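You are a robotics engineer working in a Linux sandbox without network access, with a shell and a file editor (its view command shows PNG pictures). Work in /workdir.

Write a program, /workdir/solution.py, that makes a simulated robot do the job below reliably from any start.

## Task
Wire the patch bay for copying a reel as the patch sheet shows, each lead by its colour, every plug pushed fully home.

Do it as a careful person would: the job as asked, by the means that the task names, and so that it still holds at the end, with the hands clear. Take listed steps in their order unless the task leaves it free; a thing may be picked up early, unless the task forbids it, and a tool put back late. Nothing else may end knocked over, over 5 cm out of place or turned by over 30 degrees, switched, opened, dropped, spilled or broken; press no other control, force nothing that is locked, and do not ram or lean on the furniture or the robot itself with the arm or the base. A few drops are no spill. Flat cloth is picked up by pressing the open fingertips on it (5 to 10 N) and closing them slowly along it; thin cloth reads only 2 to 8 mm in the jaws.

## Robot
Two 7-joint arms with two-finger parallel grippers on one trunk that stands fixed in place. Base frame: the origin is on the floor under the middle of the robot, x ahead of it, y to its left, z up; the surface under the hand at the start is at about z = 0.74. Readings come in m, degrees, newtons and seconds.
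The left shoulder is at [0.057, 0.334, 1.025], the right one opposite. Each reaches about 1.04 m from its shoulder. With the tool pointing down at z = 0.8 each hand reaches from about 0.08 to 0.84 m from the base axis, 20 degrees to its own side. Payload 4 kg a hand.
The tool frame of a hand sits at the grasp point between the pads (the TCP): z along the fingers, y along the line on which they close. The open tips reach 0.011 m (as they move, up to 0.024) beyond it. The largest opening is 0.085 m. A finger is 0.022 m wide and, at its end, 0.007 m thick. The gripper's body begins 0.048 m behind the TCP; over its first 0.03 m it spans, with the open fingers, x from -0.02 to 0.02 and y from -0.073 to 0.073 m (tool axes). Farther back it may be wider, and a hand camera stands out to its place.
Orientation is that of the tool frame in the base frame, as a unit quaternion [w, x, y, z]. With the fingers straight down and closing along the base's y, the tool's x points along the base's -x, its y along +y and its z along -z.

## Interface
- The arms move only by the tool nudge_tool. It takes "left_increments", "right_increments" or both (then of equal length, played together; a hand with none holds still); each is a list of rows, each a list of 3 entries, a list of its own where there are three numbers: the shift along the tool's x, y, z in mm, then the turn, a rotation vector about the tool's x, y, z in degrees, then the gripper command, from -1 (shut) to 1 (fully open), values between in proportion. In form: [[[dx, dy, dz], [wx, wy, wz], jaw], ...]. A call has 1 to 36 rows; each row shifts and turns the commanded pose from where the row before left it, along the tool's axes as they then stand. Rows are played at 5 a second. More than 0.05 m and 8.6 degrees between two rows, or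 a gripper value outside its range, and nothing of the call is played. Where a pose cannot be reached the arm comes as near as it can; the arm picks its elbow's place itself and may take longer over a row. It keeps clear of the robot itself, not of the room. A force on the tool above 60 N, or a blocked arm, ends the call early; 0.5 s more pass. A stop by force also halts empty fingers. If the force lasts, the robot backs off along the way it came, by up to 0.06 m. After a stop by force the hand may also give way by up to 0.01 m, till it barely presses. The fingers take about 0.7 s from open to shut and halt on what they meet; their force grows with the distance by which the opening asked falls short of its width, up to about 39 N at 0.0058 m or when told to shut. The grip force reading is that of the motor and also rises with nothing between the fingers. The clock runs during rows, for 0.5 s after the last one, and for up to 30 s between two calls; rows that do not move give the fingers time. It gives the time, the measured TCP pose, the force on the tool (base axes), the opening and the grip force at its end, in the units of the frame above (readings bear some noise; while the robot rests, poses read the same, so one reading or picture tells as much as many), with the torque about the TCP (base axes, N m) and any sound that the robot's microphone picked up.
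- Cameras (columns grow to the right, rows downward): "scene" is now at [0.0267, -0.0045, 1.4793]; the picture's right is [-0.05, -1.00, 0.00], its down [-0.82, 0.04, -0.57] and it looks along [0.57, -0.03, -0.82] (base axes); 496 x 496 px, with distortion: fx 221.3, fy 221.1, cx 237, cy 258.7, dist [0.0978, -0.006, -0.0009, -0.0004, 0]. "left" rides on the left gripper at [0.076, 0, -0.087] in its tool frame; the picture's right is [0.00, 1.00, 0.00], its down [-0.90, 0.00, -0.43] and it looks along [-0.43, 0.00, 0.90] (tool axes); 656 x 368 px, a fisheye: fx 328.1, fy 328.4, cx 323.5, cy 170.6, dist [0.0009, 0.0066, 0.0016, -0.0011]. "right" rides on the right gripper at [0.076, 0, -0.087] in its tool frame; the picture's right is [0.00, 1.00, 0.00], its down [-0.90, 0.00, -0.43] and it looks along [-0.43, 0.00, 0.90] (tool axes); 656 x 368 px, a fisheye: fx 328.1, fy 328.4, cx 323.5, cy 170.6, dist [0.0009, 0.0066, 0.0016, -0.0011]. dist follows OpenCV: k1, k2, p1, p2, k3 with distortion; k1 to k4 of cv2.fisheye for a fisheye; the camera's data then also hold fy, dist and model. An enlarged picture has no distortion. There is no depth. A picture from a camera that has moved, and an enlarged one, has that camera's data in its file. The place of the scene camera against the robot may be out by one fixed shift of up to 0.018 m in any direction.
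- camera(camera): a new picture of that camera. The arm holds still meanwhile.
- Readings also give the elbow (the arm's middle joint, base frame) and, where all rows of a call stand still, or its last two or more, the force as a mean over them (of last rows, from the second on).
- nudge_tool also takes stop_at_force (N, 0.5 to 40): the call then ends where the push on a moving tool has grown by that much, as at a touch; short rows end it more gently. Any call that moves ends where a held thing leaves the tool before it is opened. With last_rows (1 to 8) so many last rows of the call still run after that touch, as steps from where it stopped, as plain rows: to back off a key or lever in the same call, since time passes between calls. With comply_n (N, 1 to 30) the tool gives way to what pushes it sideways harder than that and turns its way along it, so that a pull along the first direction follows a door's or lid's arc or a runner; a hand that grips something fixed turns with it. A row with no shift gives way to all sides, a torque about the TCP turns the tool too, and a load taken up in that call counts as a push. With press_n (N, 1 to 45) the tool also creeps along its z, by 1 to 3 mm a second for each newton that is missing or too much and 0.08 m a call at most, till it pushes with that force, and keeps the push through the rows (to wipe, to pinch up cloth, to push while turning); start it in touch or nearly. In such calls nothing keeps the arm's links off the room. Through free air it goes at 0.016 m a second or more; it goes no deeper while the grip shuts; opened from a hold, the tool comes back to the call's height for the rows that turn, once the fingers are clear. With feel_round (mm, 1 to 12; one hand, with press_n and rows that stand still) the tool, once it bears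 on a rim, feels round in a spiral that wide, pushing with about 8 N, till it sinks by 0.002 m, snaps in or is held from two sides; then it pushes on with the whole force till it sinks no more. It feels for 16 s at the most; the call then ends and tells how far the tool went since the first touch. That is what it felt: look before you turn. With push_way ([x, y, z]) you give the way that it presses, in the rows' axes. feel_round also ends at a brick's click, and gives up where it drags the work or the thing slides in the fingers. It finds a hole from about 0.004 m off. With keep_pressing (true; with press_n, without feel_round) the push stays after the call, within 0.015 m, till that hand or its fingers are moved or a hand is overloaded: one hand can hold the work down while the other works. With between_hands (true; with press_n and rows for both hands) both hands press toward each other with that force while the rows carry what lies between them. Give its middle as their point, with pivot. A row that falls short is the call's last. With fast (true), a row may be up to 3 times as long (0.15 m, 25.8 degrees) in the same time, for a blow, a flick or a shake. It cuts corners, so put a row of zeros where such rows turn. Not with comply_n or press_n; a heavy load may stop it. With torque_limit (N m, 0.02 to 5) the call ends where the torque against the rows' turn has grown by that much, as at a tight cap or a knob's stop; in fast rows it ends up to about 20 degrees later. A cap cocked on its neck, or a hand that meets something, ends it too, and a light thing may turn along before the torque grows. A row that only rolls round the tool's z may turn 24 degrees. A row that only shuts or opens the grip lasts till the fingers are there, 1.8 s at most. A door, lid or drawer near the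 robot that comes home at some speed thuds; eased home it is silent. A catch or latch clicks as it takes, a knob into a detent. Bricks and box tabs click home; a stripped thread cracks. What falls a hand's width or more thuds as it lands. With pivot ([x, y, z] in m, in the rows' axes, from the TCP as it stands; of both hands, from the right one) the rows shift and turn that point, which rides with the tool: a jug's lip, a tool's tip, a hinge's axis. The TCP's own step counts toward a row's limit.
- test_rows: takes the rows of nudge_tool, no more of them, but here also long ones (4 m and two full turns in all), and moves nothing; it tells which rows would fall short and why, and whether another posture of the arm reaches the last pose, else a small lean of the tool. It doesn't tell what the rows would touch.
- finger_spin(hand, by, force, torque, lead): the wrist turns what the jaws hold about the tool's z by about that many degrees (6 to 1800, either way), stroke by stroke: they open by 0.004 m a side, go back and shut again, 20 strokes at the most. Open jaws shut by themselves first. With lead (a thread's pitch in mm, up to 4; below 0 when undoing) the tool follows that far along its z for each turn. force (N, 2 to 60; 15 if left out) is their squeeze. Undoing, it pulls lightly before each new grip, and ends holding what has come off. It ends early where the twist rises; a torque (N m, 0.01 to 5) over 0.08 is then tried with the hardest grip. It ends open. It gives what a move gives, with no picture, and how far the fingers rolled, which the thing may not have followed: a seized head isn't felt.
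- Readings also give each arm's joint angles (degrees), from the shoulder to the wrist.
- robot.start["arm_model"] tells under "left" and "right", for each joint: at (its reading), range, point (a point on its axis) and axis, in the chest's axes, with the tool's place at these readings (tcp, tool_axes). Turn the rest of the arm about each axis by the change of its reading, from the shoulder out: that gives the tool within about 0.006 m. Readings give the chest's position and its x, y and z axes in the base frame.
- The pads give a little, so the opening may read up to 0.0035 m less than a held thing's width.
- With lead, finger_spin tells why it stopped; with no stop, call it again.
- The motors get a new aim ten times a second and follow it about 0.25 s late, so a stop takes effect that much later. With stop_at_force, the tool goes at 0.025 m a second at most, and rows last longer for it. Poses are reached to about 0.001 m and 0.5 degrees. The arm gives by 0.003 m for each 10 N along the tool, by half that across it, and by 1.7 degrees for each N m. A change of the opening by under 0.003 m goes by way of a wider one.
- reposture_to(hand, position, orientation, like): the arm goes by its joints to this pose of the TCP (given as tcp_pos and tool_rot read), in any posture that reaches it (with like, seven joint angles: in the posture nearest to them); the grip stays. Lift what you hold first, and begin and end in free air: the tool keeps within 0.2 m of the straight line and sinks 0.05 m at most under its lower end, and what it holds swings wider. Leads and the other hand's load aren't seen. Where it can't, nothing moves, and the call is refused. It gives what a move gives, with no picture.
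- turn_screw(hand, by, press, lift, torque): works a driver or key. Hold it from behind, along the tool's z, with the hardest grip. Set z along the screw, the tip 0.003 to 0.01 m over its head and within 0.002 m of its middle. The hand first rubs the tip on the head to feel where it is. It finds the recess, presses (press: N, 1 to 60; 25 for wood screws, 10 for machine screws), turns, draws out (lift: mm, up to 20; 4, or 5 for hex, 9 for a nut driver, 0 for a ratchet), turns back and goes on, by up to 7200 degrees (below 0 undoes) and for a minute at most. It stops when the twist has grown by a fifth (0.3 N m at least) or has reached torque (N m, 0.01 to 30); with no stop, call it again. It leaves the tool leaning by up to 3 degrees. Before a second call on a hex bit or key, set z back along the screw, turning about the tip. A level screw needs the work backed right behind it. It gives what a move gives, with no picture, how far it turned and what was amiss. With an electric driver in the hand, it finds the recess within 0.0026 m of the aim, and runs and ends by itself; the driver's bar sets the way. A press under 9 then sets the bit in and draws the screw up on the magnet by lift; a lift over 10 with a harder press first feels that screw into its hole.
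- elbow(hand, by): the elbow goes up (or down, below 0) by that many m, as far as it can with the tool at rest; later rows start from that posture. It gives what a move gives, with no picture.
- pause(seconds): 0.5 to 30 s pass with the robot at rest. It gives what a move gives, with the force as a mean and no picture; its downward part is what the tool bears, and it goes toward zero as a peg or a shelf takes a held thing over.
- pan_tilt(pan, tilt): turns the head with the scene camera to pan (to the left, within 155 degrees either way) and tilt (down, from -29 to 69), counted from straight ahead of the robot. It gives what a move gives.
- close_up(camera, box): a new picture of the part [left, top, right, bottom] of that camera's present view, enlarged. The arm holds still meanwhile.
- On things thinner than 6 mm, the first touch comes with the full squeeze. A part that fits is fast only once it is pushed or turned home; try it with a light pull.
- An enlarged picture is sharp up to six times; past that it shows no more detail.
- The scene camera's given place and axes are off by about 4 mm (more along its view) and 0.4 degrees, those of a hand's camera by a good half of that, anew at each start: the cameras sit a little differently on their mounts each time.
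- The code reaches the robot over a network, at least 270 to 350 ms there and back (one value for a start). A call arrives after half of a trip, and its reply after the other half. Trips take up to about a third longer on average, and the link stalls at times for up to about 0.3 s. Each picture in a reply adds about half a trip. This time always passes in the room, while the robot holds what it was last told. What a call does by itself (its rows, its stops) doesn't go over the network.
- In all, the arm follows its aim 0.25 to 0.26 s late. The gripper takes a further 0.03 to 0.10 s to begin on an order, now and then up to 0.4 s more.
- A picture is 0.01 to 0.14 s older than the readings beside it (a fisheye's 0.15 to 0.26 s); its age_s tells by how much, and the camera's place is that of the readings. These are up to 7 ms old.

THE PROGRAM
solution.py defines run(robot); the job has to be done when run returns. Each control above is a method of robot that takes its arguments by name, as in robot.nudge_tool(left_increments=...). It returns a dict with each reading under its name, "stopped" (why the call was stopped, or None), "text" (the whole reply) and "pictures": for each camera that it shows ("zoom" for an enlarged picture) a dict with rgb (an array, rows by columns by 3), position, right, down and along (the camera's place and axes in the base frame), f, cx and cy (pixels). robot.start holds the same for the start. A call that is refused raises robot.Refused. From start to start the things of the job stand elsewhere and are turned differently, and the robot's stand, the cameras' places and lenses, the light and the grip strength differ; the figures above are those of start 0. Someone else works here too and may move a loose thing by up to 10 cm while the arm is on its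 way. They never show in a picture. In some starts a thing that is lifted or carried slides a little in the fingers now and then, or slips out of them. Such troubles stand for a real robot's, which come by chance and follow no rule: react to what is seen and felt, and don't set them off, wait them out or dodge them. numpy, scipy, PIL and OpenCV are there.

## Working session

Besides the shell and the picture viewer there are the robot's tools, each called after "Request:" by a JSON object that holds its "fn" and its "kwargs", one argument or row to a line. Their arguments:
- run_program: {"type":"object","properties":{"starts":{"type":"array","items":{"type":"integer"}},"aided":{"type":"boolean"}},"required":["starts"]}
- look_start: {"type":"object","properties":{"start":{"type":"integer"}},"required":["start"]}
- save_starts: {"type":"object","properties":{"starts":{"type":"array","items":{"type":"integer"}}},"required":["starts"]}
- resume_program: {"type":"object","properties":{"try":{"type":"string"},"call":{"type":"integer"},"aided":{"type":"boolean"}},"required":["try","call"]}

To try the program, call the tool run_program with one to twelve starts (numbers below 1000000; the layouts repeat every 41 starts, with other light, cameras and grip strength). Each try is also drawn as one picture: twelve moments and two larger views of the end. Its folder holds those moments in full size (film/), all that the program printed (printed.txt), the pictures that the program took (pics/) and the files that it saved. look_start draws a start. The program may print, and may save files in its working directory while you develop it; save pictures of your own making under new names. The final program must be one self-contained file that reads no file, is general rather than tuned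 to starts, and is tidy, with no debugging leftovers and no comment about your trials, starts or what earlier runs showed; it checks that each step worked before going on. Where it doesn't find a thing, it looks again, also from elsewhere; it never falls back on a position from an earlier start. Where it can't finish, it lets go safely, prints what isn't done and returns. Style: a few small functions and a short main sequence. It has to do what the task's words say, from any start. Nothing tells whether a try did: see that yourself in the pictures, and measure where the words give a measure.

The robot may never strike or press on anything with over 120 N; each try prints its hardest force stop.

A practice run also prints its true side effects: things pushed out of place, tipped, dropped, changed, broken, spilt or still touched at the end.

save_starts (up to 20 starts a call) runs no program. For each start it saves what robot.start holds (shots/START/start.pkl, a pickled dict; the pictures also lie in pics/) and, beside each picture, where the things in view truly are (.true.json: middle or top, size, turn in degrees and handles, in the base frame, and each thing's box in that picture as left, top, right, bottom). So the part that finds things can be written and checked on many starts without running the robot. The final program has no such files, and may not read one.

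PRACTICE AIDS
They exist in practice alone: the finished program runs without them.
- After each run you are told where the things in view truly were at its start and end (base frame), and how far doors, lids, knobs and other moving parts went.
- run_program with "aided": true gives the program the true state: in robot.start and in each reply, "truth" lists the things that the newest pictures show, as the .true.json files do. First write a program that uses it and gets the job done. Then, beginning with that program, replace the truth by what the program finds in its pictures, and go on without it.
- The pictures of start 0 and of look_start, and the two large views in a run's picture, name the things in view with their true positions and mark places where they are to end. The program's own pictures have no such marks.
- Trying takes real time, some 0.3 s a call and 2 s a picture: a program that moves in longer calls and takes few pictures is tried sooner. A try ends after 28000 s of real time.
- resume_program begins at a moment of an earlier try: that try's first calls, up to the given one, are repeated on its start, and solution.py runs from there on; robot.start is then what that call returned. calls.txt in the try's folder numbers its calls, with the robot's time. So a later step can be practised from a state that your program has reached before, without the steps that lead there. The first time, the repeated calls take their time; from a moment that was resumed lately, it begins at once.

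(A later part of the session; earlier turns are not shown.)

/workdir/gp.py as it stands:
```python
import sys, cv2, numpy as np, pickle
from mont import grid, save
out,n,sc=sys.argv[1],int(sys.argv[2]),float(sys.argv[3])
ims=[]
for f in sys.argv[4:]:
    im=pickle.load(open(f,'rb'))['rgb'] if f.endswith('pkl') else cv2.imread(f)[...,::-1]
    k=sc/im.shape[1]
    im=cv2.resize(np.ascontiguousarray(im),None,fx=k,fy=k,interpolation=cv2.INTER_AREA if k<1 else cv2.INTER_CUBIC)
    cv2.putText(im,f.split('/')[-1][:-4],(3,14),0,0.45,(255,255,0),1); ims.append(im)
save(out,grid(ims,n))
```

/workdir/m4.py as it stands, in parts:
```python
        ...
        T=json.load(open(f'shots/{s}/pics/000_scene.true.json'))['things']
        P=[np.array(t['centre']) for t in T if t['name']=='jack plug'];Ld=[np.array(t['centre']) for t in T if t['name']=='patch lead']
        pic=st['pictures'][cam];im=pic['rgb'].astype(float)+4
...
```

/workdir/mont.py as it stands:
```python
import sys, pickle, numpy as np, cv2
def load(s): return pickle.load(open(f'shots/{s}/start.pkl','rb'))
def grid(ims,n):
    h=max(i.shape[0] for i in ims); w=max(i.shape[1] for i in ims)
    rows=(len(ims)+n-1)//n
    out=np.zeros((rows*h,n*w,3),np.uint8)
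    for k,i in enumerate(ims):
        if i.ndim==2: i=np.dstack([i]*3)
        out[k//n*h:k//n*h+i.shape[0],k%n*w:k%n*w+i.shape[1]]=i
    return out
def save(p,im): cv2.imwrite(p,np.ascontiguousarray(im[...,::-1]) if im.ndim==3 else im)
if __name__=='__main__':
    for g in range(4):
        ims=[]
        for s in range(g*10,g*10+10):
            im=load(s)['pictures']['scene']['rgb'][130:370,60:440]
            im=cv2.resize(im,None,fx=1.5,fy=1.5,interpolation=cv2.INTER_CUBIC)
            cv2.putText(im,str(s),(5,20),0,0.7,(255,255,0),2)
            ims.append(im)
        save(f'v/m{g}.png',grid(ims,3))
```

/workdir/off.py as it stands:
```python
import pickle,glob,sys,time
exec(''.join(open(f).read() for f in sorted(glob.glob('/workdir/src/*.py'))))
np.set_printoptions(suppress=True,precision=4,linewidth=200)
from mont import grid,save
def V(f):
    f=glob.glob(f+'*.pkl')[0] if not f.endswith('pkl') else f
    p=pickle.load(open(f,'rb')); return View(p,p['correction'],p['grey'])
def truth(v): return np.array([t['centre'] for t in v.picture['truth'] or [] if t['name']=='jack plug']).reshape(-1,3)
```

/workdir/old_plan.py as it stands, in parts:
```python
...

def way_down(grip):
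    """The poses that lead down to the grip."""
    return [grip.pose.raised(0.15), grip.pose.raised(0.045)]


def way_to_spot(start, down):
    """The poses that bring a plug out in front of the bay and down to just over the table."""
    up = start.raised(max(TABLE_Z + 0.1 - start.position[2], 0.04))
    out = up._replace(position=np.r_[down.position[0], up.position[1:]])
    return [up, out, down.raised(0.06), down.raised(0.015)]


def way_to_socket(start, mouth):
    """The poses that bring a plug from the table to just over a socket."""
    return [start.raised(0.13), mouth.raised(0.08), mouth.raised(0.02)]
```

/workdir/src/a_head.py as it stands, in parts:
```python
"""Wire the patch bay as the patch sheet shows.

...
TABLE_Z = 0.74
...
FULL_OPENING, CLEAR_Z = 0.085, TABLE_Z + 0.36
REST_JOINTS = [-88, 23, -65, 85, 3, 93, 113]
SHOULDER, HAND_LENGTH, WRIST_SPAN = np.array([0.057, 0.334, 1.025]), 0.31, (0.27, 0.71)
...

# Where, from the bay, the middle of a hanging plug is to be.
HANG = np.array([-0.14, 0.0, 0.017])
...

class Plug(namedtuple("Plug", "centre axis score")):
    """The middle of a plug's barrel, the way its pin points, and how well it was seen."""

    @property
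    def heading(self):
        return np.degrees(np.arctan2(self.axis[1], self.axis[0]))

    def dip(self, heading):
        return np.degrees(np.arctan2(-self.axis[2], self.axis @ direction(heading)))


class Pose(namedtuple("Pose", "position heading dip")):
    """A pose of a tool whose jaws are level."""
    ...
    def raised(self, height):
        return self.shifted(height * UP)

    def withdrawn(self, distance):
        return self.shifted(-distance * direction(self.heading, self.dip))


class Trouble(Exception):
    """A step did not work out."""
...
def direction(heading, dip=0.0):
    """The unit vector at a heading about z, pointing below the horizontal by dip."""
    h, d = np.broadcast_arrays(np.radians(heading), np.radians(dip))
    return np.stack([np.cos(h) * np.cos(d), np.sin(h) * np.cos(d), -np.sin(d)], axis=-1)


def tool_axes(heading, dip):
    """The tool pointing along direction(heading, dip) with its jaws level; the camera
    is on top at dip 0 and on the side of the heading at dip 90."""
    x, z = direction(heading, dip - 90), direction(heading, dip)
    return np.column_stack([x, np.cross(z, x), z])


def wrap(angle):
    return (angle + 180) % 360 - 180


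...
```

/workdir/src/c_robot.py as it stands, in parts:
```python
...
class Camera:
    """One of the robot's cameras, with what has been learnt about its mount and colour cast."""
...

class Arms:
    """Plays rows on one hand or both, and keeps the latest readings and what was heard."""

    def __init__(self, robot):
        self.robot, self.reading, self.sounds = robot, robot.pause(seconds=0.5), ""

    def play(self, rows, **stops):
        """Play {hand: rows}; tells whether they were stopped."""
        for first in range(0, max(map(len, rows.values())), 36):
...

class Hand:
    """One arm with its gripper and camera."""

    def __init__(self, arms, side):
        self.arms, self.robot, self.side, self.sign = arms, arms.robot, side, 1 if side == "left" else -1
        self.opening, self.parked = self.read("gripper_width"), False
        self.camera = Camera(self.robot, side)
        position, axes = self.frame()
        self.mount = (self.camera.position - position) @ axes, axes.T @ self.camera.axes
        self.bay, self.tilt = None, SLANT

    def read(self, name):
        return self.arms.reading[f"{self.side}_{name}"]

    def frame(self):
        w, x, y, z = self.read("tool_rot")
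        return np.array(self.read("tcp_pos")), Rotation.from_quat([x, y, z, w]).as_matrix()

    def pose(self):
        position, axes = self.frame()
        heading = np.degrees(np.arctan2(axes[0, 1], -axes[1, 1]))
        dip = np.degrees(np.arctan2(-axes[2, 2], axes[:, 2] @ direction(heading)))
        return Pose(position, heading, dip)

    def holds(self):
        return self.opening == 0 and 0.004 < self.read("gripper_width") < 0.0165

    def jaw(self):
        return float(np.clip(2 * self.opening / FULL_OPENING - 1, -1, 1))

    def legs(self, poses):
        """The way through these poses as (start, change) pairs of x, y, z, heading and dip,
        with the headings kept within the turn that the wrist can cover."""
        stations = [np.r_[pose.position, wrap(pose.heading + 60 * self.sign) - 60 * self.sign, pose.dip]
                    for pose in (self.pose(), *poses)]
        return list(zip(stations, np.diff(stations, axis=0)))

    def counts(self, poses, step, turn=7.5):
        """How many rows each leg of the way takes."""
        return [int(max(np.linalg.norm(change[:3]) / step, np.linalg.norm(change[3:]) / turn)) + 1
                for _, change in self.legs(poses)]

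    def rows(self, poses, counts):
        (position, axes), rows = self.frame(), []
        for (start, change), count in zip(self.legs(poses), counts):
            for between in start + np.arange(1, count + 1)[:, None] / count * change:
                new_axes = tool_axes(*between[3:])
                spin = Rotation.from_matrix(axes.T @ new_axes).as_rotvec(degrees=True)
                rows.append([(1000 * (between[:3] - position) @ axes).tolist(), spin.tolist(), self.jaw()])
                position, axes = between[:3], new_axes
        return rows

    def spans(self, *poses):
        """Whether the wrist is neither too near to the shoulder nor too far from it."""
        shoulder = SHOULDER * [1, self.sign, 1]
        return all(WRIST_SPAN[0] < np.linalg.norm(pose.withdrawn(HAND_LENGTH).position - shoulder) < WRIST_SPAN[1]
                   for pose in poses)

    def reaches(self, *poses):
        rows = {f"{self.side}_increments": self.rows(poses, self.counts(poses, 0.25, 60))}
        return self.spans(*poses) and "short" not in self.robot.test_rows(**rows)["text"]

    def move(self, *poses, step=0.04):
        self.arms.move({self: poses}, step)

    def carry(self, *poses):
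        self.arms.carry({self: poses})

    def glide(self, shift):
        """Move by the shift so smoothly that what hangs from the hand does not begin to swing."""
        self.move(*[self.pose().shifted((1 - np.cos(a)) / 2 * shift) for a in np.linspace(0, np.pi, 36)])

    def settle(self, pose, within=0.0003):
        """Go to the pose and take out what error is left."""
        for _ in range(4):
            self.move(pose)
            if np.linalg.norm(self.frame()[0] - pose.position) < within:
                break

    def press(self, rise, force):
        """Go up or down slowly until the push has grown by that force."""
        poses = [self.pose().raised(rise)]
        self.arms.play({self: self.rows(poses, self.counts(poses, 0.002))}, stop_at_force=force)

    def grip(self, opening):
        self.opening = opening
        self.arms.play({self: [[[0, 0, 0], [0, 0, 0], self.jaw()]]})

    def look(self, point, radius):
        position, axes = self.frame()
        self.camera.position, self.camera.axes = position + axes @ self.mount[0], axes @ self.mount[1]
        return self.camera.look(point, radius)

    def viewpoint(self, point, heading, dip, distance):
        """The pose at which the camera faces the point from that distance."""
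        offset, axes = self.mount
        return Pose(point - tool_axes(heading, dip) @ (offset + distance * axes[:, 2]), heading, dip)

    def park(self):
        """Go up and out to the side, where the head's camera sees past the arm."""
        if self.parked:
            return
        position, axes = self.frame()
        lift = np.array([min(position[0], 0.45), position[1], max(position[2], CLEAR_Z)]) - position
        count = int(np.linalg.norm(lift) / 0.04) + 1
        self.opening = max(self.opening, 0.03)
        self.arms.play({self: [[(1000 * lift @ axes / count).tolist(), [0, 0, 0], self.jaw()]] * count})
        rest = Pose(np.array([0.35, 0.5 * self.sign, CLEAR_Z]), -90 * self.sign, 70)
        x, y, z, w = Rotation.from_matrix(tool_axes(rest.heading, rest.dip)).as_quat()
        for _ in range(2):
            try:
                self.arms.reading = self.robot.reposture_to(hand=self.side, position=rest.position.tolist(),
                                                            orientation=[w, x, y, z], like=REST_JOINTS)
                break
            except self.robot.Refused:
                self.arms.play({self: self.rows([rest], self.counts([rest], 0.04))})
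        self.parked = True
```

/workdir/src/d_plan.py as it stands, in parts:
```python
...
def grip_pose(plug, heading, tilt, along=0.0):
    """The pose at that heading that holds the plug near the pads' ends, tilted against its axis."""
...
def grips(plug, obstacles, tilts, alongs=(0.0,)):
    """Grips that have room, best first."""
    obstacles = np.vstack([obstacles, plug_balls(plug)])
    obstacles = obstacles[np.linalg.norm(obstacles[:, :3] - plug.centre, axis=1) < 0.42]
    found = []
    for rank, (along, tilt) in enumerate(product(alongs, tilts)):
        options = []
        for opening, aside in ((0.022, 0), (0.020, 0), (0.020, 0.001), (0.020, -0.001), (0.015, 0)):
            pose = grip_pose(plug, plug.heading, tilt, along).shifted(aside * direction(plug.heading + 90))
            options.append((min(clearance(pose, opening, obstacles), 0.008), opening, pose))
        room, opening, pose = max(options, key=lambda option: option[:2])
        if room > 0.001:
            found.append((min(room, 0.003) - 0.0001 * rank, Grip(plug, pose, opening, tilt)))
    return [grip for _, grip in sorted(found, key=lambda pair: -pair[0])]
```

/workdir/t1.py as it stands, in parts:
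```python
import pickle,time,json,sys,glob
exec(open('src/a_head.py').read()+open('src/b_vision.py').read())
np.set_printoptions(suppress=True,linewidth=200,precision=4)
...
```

View /workdir/v/a.png

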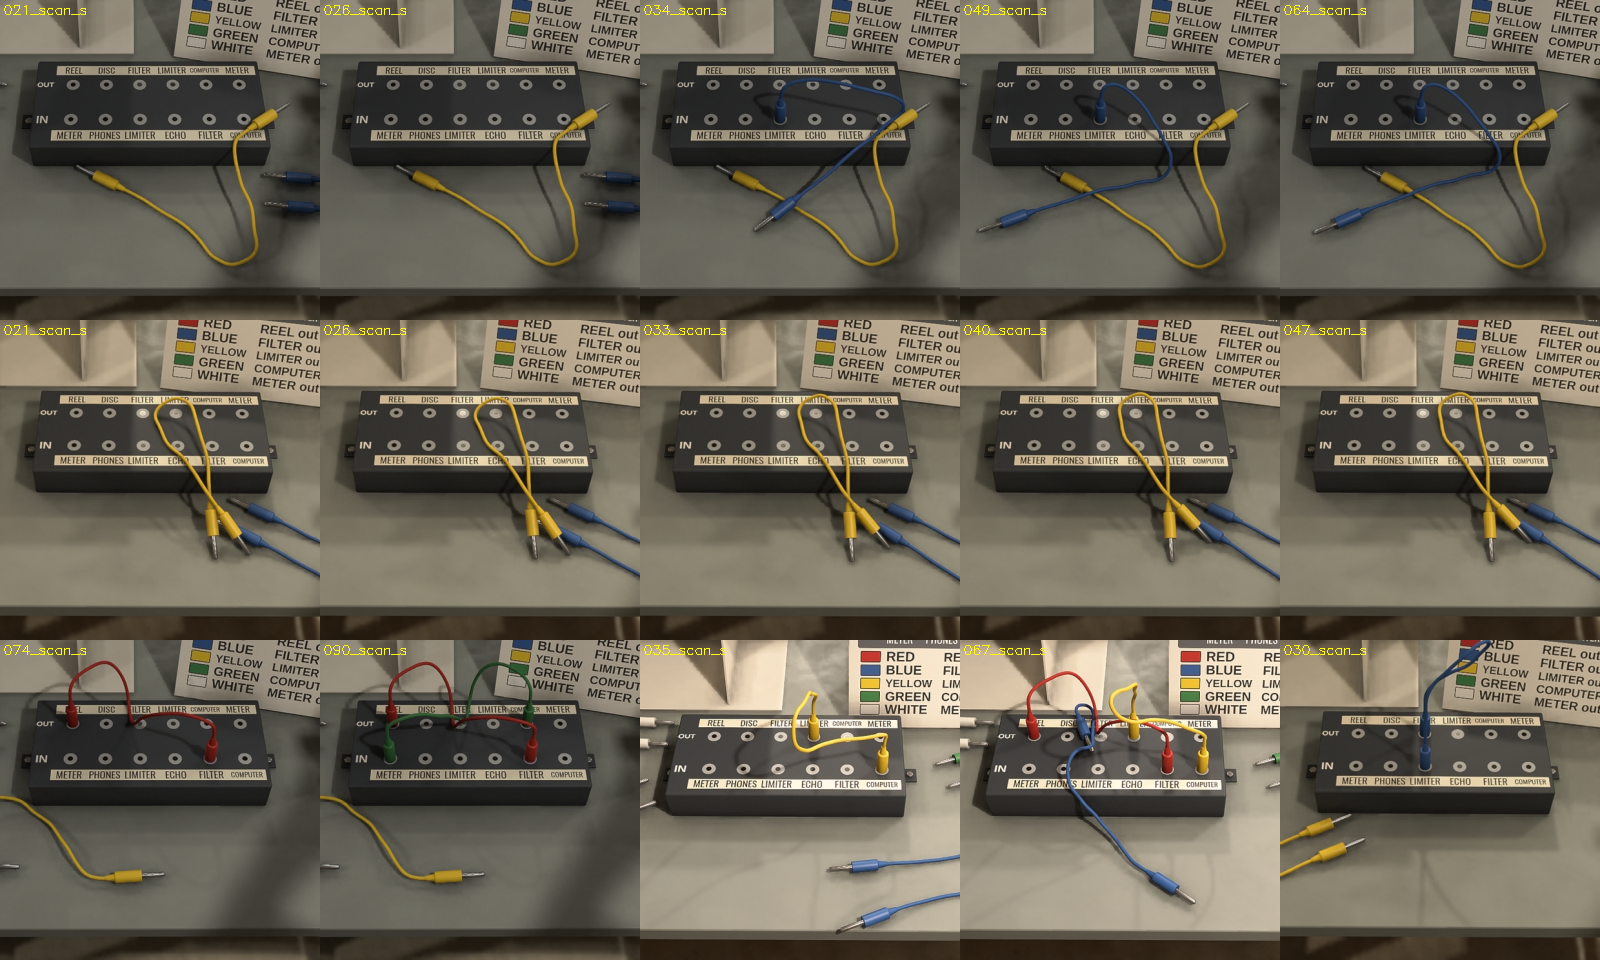

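```bash
cd /workdir; cat > lay.py <<'E'
from off import *
import json
cols=[(0,0,255),(255,100,0),(0,220,220),(0,180,0),(200,200,200)]
ims=[]; B={}
for s in range(40):
    T=json.load(open(f'/workdir/shots/{s}/pics/000_scene.true.json'))['things']
    st=pickle.load(open(f'/workdir/shots/{s}/start.pkl','rb'))
    im=np.full((130,300,3),60,np.uint8)
    b=np.array([0.6,0,0])
    def P(p): return (int(150-(p[1]-b[1])*250), int(55-(p[0]-b[0])*250))
    k=-1
    for t in T:
        if t['name']=='patch lead':
            k+=1
            cv2.polylines(im,[np.array([P(c) for c in t['corners']])],True,cols[k%5],1)
        if t['name']=='jack plug': cv2.circle(im,P(t['centre']),2,cols[k%5],-1)
        if t['name']=='patch sheet': cv2.circle(im,P(t['centre']),4,(255,255,255),-1)
    cv2.putText(im,f"{s}",(2,12),0,0.4,(255,255,255),1)
    cv2.drawMarker(im,P(b),(0,0,0))
    ims.append(im)
cv2.imwrite('/workdir/v/a.png',np.vstack([np.hstack(ims[i:i+5]) for i in range(0,40,5)]))
E
python lay.py
```

```text
(no output)
```

View /workdir/v/a.png

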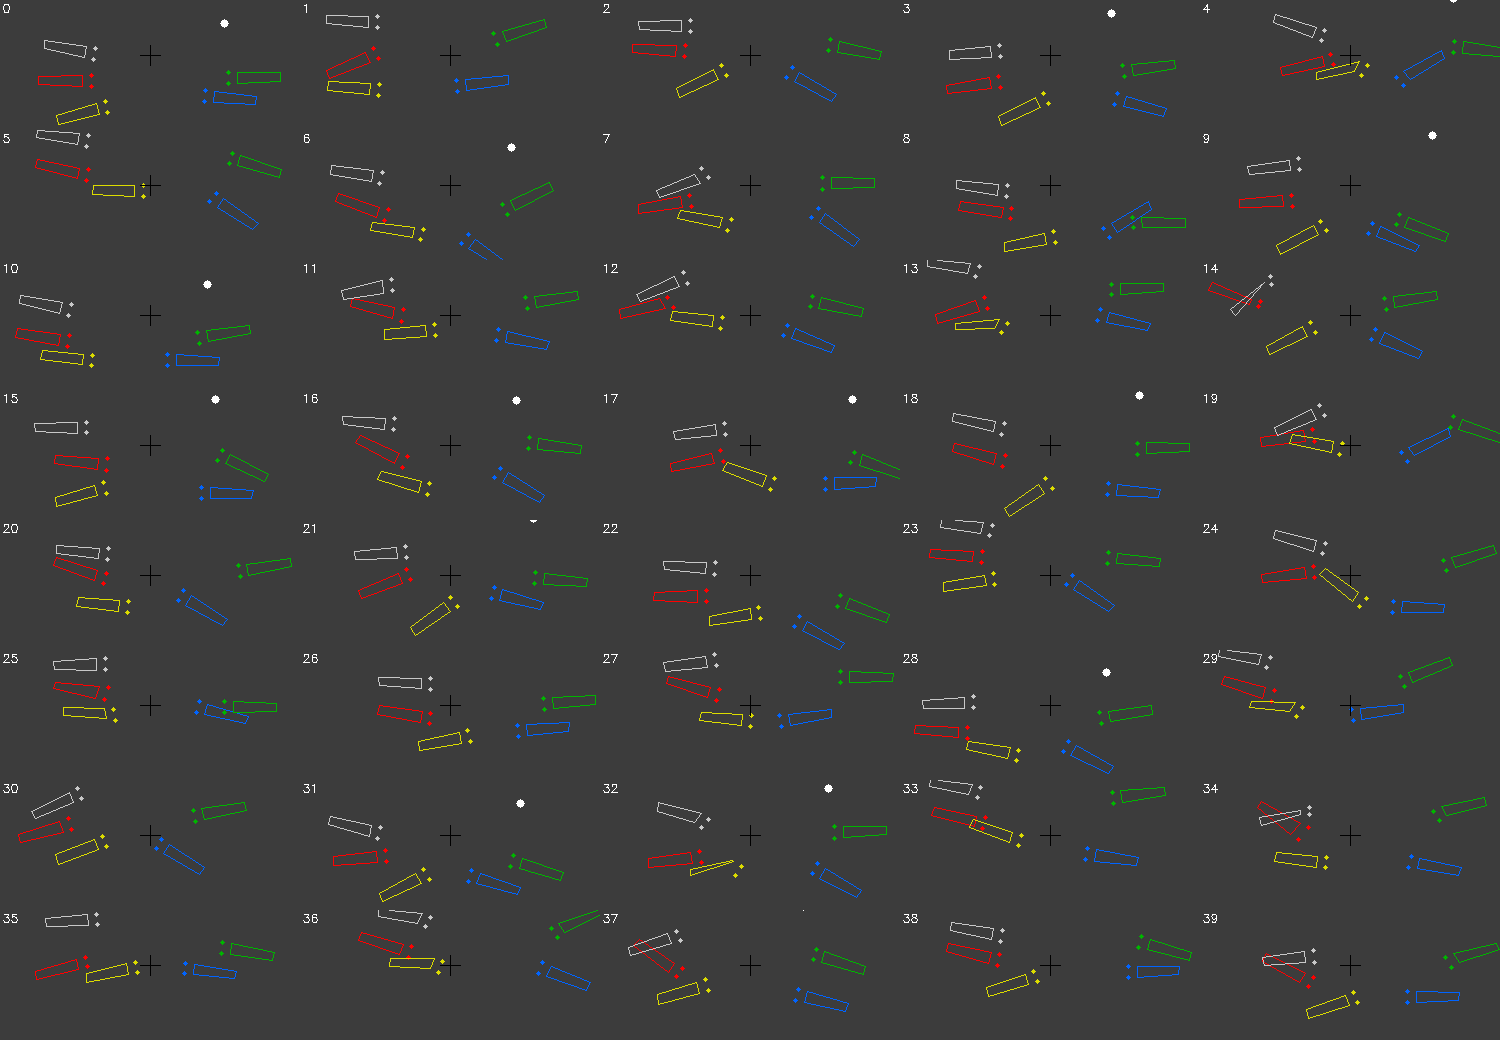

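```bash
cd /workdir; cp src/e_job.py old_p3_job.py; cp src/c_robot.py old_p3_robot.py
python - <<'E'
import re
s=open('src/a_head.py').read()
a=s.index("# Where, from the bay, the middle of a hanging"); b=s.index("class Plug(")
s=s[:a]+'''# The strip of table in front of the bay, and the hand's way over it (to the side of the
# socket, height) that lays a lead's free plug down on it.
STRIP = -0.175
LAYING = [(0.08, 0.47), (0.08, 0.43), (0.0, 0.40), (-0.08, 0.33), (-0.12, 0.25)]

# Where a pin feels for its socket.
PECKS = [(a * 0.0018, 0.0, 0.0) for a in (0, 1, -1, 2, -2, 3, -3, 4, -4)]
PECKS += [(a * 0.0018, b * 0.0016, 0.0) for a in (0, 1, -1, 2, -2) for b in (1, -1)]

Grip = namedtuple("Grip", "plug pose opening tilt along")
Target = namedtuple("Target", "socket mouth")


'''+s[b:]
open('src/a_head.py','w').write(s)

s=open('src/c_robot.py').read()
s=s[:s.index("class Arms:")]+'''class Hand:
    """One arm with its gripper and camera."""

    def __init__(self, robot, side):
        self.robot, self.side, self.sign = robot, side, 1 if side == "left" else -1
        self.reading, self.sounds = robot.pause(seconds=0.5), ""
        self.opening, self.parked = self.read("gripper_width"), False
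        self.camera, self.bay = Camera(robot, side), None
        position, axes = self.frame()
        self.mount = (self.camera.position - position) @ axes, axes.T @ self.camera.axes

    def read(self, name):
        return self.reading[f"{self.side}_{name}"]

    def frame(self):
        w, x, y, z = self.read("tool_rot")
        return np.array(self.read("tcp_pos")), Rotation.from_quat([x, y, z, w]).as_matrix()

    def pose(self):
        position, axes = self.frame()
        heading = np.degrees(np.arctan2(axes[0, 1], -axes[1, 1]))
        dip = np.degrees(np.arctan2(-axes[2, 2], axes[:, 2] @ direction(heading)))
        return Pose(position, heading, dip)

    def holds(self):
        return self.opening == 0 and self.read("gripper_width") > 0.002

    def jaw(self):
        return float(np.clip(2 * self.opening / FULL_OPENING - 1, -1, 1))

    def rows(self, poses, step, turn=7.5):
        """The rows that lead through these poses, with the headings kept within the turn
        that the wrist can cover."""
        stations = [np.r_[pose.position, wrap(pose.heading + 60 * self.sign) - 60 * self.sign, pose.dip]
                    for pose in (self.pose(), *poses)]
        (position, axes), rows = self.frame(), []
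        for start, change in zip(stations, np.diff(stations, axis=0)):
            count = int(max(np.linalg.norm(change[:3]) / step, np.linalg.norm(change[3:]) / turn)) + 1
            for between in start + np.arange(1, count + 1)[:, None] / count * change:
                new_axes = tool_axes(*between[3:])
                spin = Rotation.from_matrix(axes.T @ new_axes).as_rotvec(degrees=True)
                rows.append([(1000 * (between[:3] - position) @ axes).tolist(), spin.tolist(), self.jaw()])
                position, axes = between[:3], new_axes
        return rows

    def spans(self, *poses):
        """Whether the wrist is neither too near to the shoulder nor too far from it."""
        shoulder = SHOULDER * [1, self.sign, 1]
        return all(WRIST_SPAN[0] < np.linalg.norm(pose.withdrawn(HAND_LENGTH).position - shoulder) < WRIST_SPAN[1]
                   for pose in poses)

    def reaches(self, *poses):
        rows = {f"{self.side}_increments": self.rows(poses, 0.3, 70)}
        return self.spans(*poses) and "short" not in self.robot.test_rows(**rows)["text"]

    def play(self, rows, **stops):
        """Play the rows; tells whether they were stopped."""
        self.parked = False
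        for first in range(0, len(rows), 36):
            self.reading = self.robot.nudge_tool(**{f"{self.side}_increments": rows[first:first + 36]}, **stops)
            self.sounds += self.reading.get("heard") or ""
            if self.reading["stopped"]:
                return True
        return False

    def move(self, *poses, step=0.04, **stops):
        """Go through free air by way of the poses."""
        stopped = self.play(self.rows(poses, step), **stops)
        if stopped or np.linalg.norm(self.frame()[0] - poses[-1].position) > 0.015:
            raise Trouble(f"the {self.side} hand did not get where it was sent")

    def carry(self, *poses):
        """Move slowly, and stop if a cord catches on something."""
        self.move(*poses, stop_at_force=6)

    def settle(self, pose, within=0.0003):
        """Go to the pose and take out what error is left."""
        for _ in range(4):
            self.move(pose)
            if np.linalg.norm(self.frame()[0] - pose.position) < within:
                break

    def press(self, rise, force):
        """Go up or down slowly until the push has grown by that force."""
        self.play(self.rows([self.pose().raised(rise)], 0.002), stop_at_force=force)

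    def grip(self, opening):
        """Set the jaws; gives the opening that they reach."""
        self.opening = opening
        self.play([[[0, 0, 0], [0, 0, 0], self.jaw()]])
        return self.read("gripper_width")

    def look(self, point, radius):
        position, axes = self.frame()
        self.camera.position, self.camera.axes = position + axes @ self.mount[0], axes @ self.mount[1]
        return self.camera.look(point, radius)

    def viewpoint(self, point, heading, dip, distance):
        """The pose at which the camera faces the point from that distance."""
        offset, axes = self.mount
        return Pose(point - tool_axes(heading, dip) @ (offset + distance * axes[:, 2]), heading, dip)

    def park(self):
        """Go up and out to the side, where the head's camera sees past the arm."""
        if self.parked:
            return
        position, axes = self.frame()
        lift = np.array([min(position[0], 0.45), position[1], max(position[2], CLEAR_Z)]) - position
        count = int(np.linalg.norm(lift) / 0.04) + 1
        self.opening = max(self.opening, 0.03)
        self.play([[(1000 * lift @ axes / count).tolist(), [0, 0, 0], self.jaw()]] * count)
        rest = Pose(np.array([0.35, 0.5 * self.sign, CLEAR_Z]), -90 * self.sign, 70)
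        x, y, z, w = Rotation.from_matrix(tool_axes(rest.heading, rest.dip)).as_quat()
        for _ in range(2):
            try:
                self.reading = self.robot.reposture_to(hand=self.side, position=rest.position.tolist(),
                                                       orientation=[w, x, y, z], like=REST_JOINTS)
                break
            except self.robot.Refused:
                self.play(self.rows([rest], 0.04))
        self.parked = True
'''
open('src/c_robot.py','w').write(s)

s=open('src/d_plan.py').read()
s=s.replace("Grip(plug, pose, opening, tilt)","Grip(plug, pose, opening, tilt, along)")
s=s.rstrip()+'''


def way_down(grip):
    """The poses that lead down to the grip."""
    return [grip.pose.raised(0.15), grip.pose.raised(0.045)]


def way_to_spot(start, spot, tilt, along=0.0):
    """The poses that bring a held plug out in front of the bay and lay it at the spot."""
    down = grip_pose(spot, spot.heading, tilt, along)
    up = start.raised(max(TABLE_Z + 0.1 - start.position[2], 0.04))
    out = up._replace(position=np.r_[down.position[0], up.position[1:]])
    return [up, out, down.raised(0.06), down.raised(0.015)]
'''
open('src/d_plan.py','w').write(s)
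E
ls runs/017_start0 | grep -E "insert|regrip" | head -20; ls runs/01[78]_start*/*insert_[lr].pkl | wc -l
```

```text
020_insert_l.pkl
030_regrip_l.pkl
031_regrip_l.pkl
032_insert_l.pkl
040_insert_r.pkl
055_regrip_r.pkl
056_regrip_r.pkl
064_regrip_r.pkl
065_regrip_r.pkl
066_insert_r.pkl
074_insert_l.pkl
114_regrip_l.pkl
115_regrip_l.pkl
116_insert_l.pkl
161_insert_r.pkl
296_regrip_r.pkl
297_regrip_r.pkl
298_insert_r.pkl
74
```

```bash
cd /workdir; grep -n "^class \|^def " src/c_robot.py src/d_plan.py; grep -n "STRIP\|LAYING\|^Grip\|^Target" src/a_head.py; python gp.py v/a.png 8 200 $(ls runs/01[78]_start*/*insert_[lr].pkl | awk 'NR%2==1' | head -32)
```

```text
src/c_robot.py:5:class Camera:
src/c_robot.py:33:class Hand:
src/d_plan.py:5:def plug_balls(plug):
src/d_plan.py:14:def lattice(xs, ys, zs):
src/d_plan.py:18:def balls(points, radius):
src/d_plan.py:22:def clearance(pose, opening, obstacles):
src/d_plan.py:38:def grip_pose(plug, heading, tilt, along=0.0):
src/d_plan.py:48:def grips(plug, obstacles, tilts, alongs=(0.0,)):
src/d_plan.py:64:def way_down(grip):
src/d_plan.py:69:def way_to_spot(start, spot, tilt, along=0.0):
52:STRIP = -0.175
53:LAYING = [(0.08, 0.47), (0.08, 0.43), (0.0, 0.40), (-0.08, 0.33), (-0.12, 0.25)]
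59:Grip = namedtuple("Grip", "plug pose opening tilt along")
60:Target = namedtuple("Target", "socket mouth")
```

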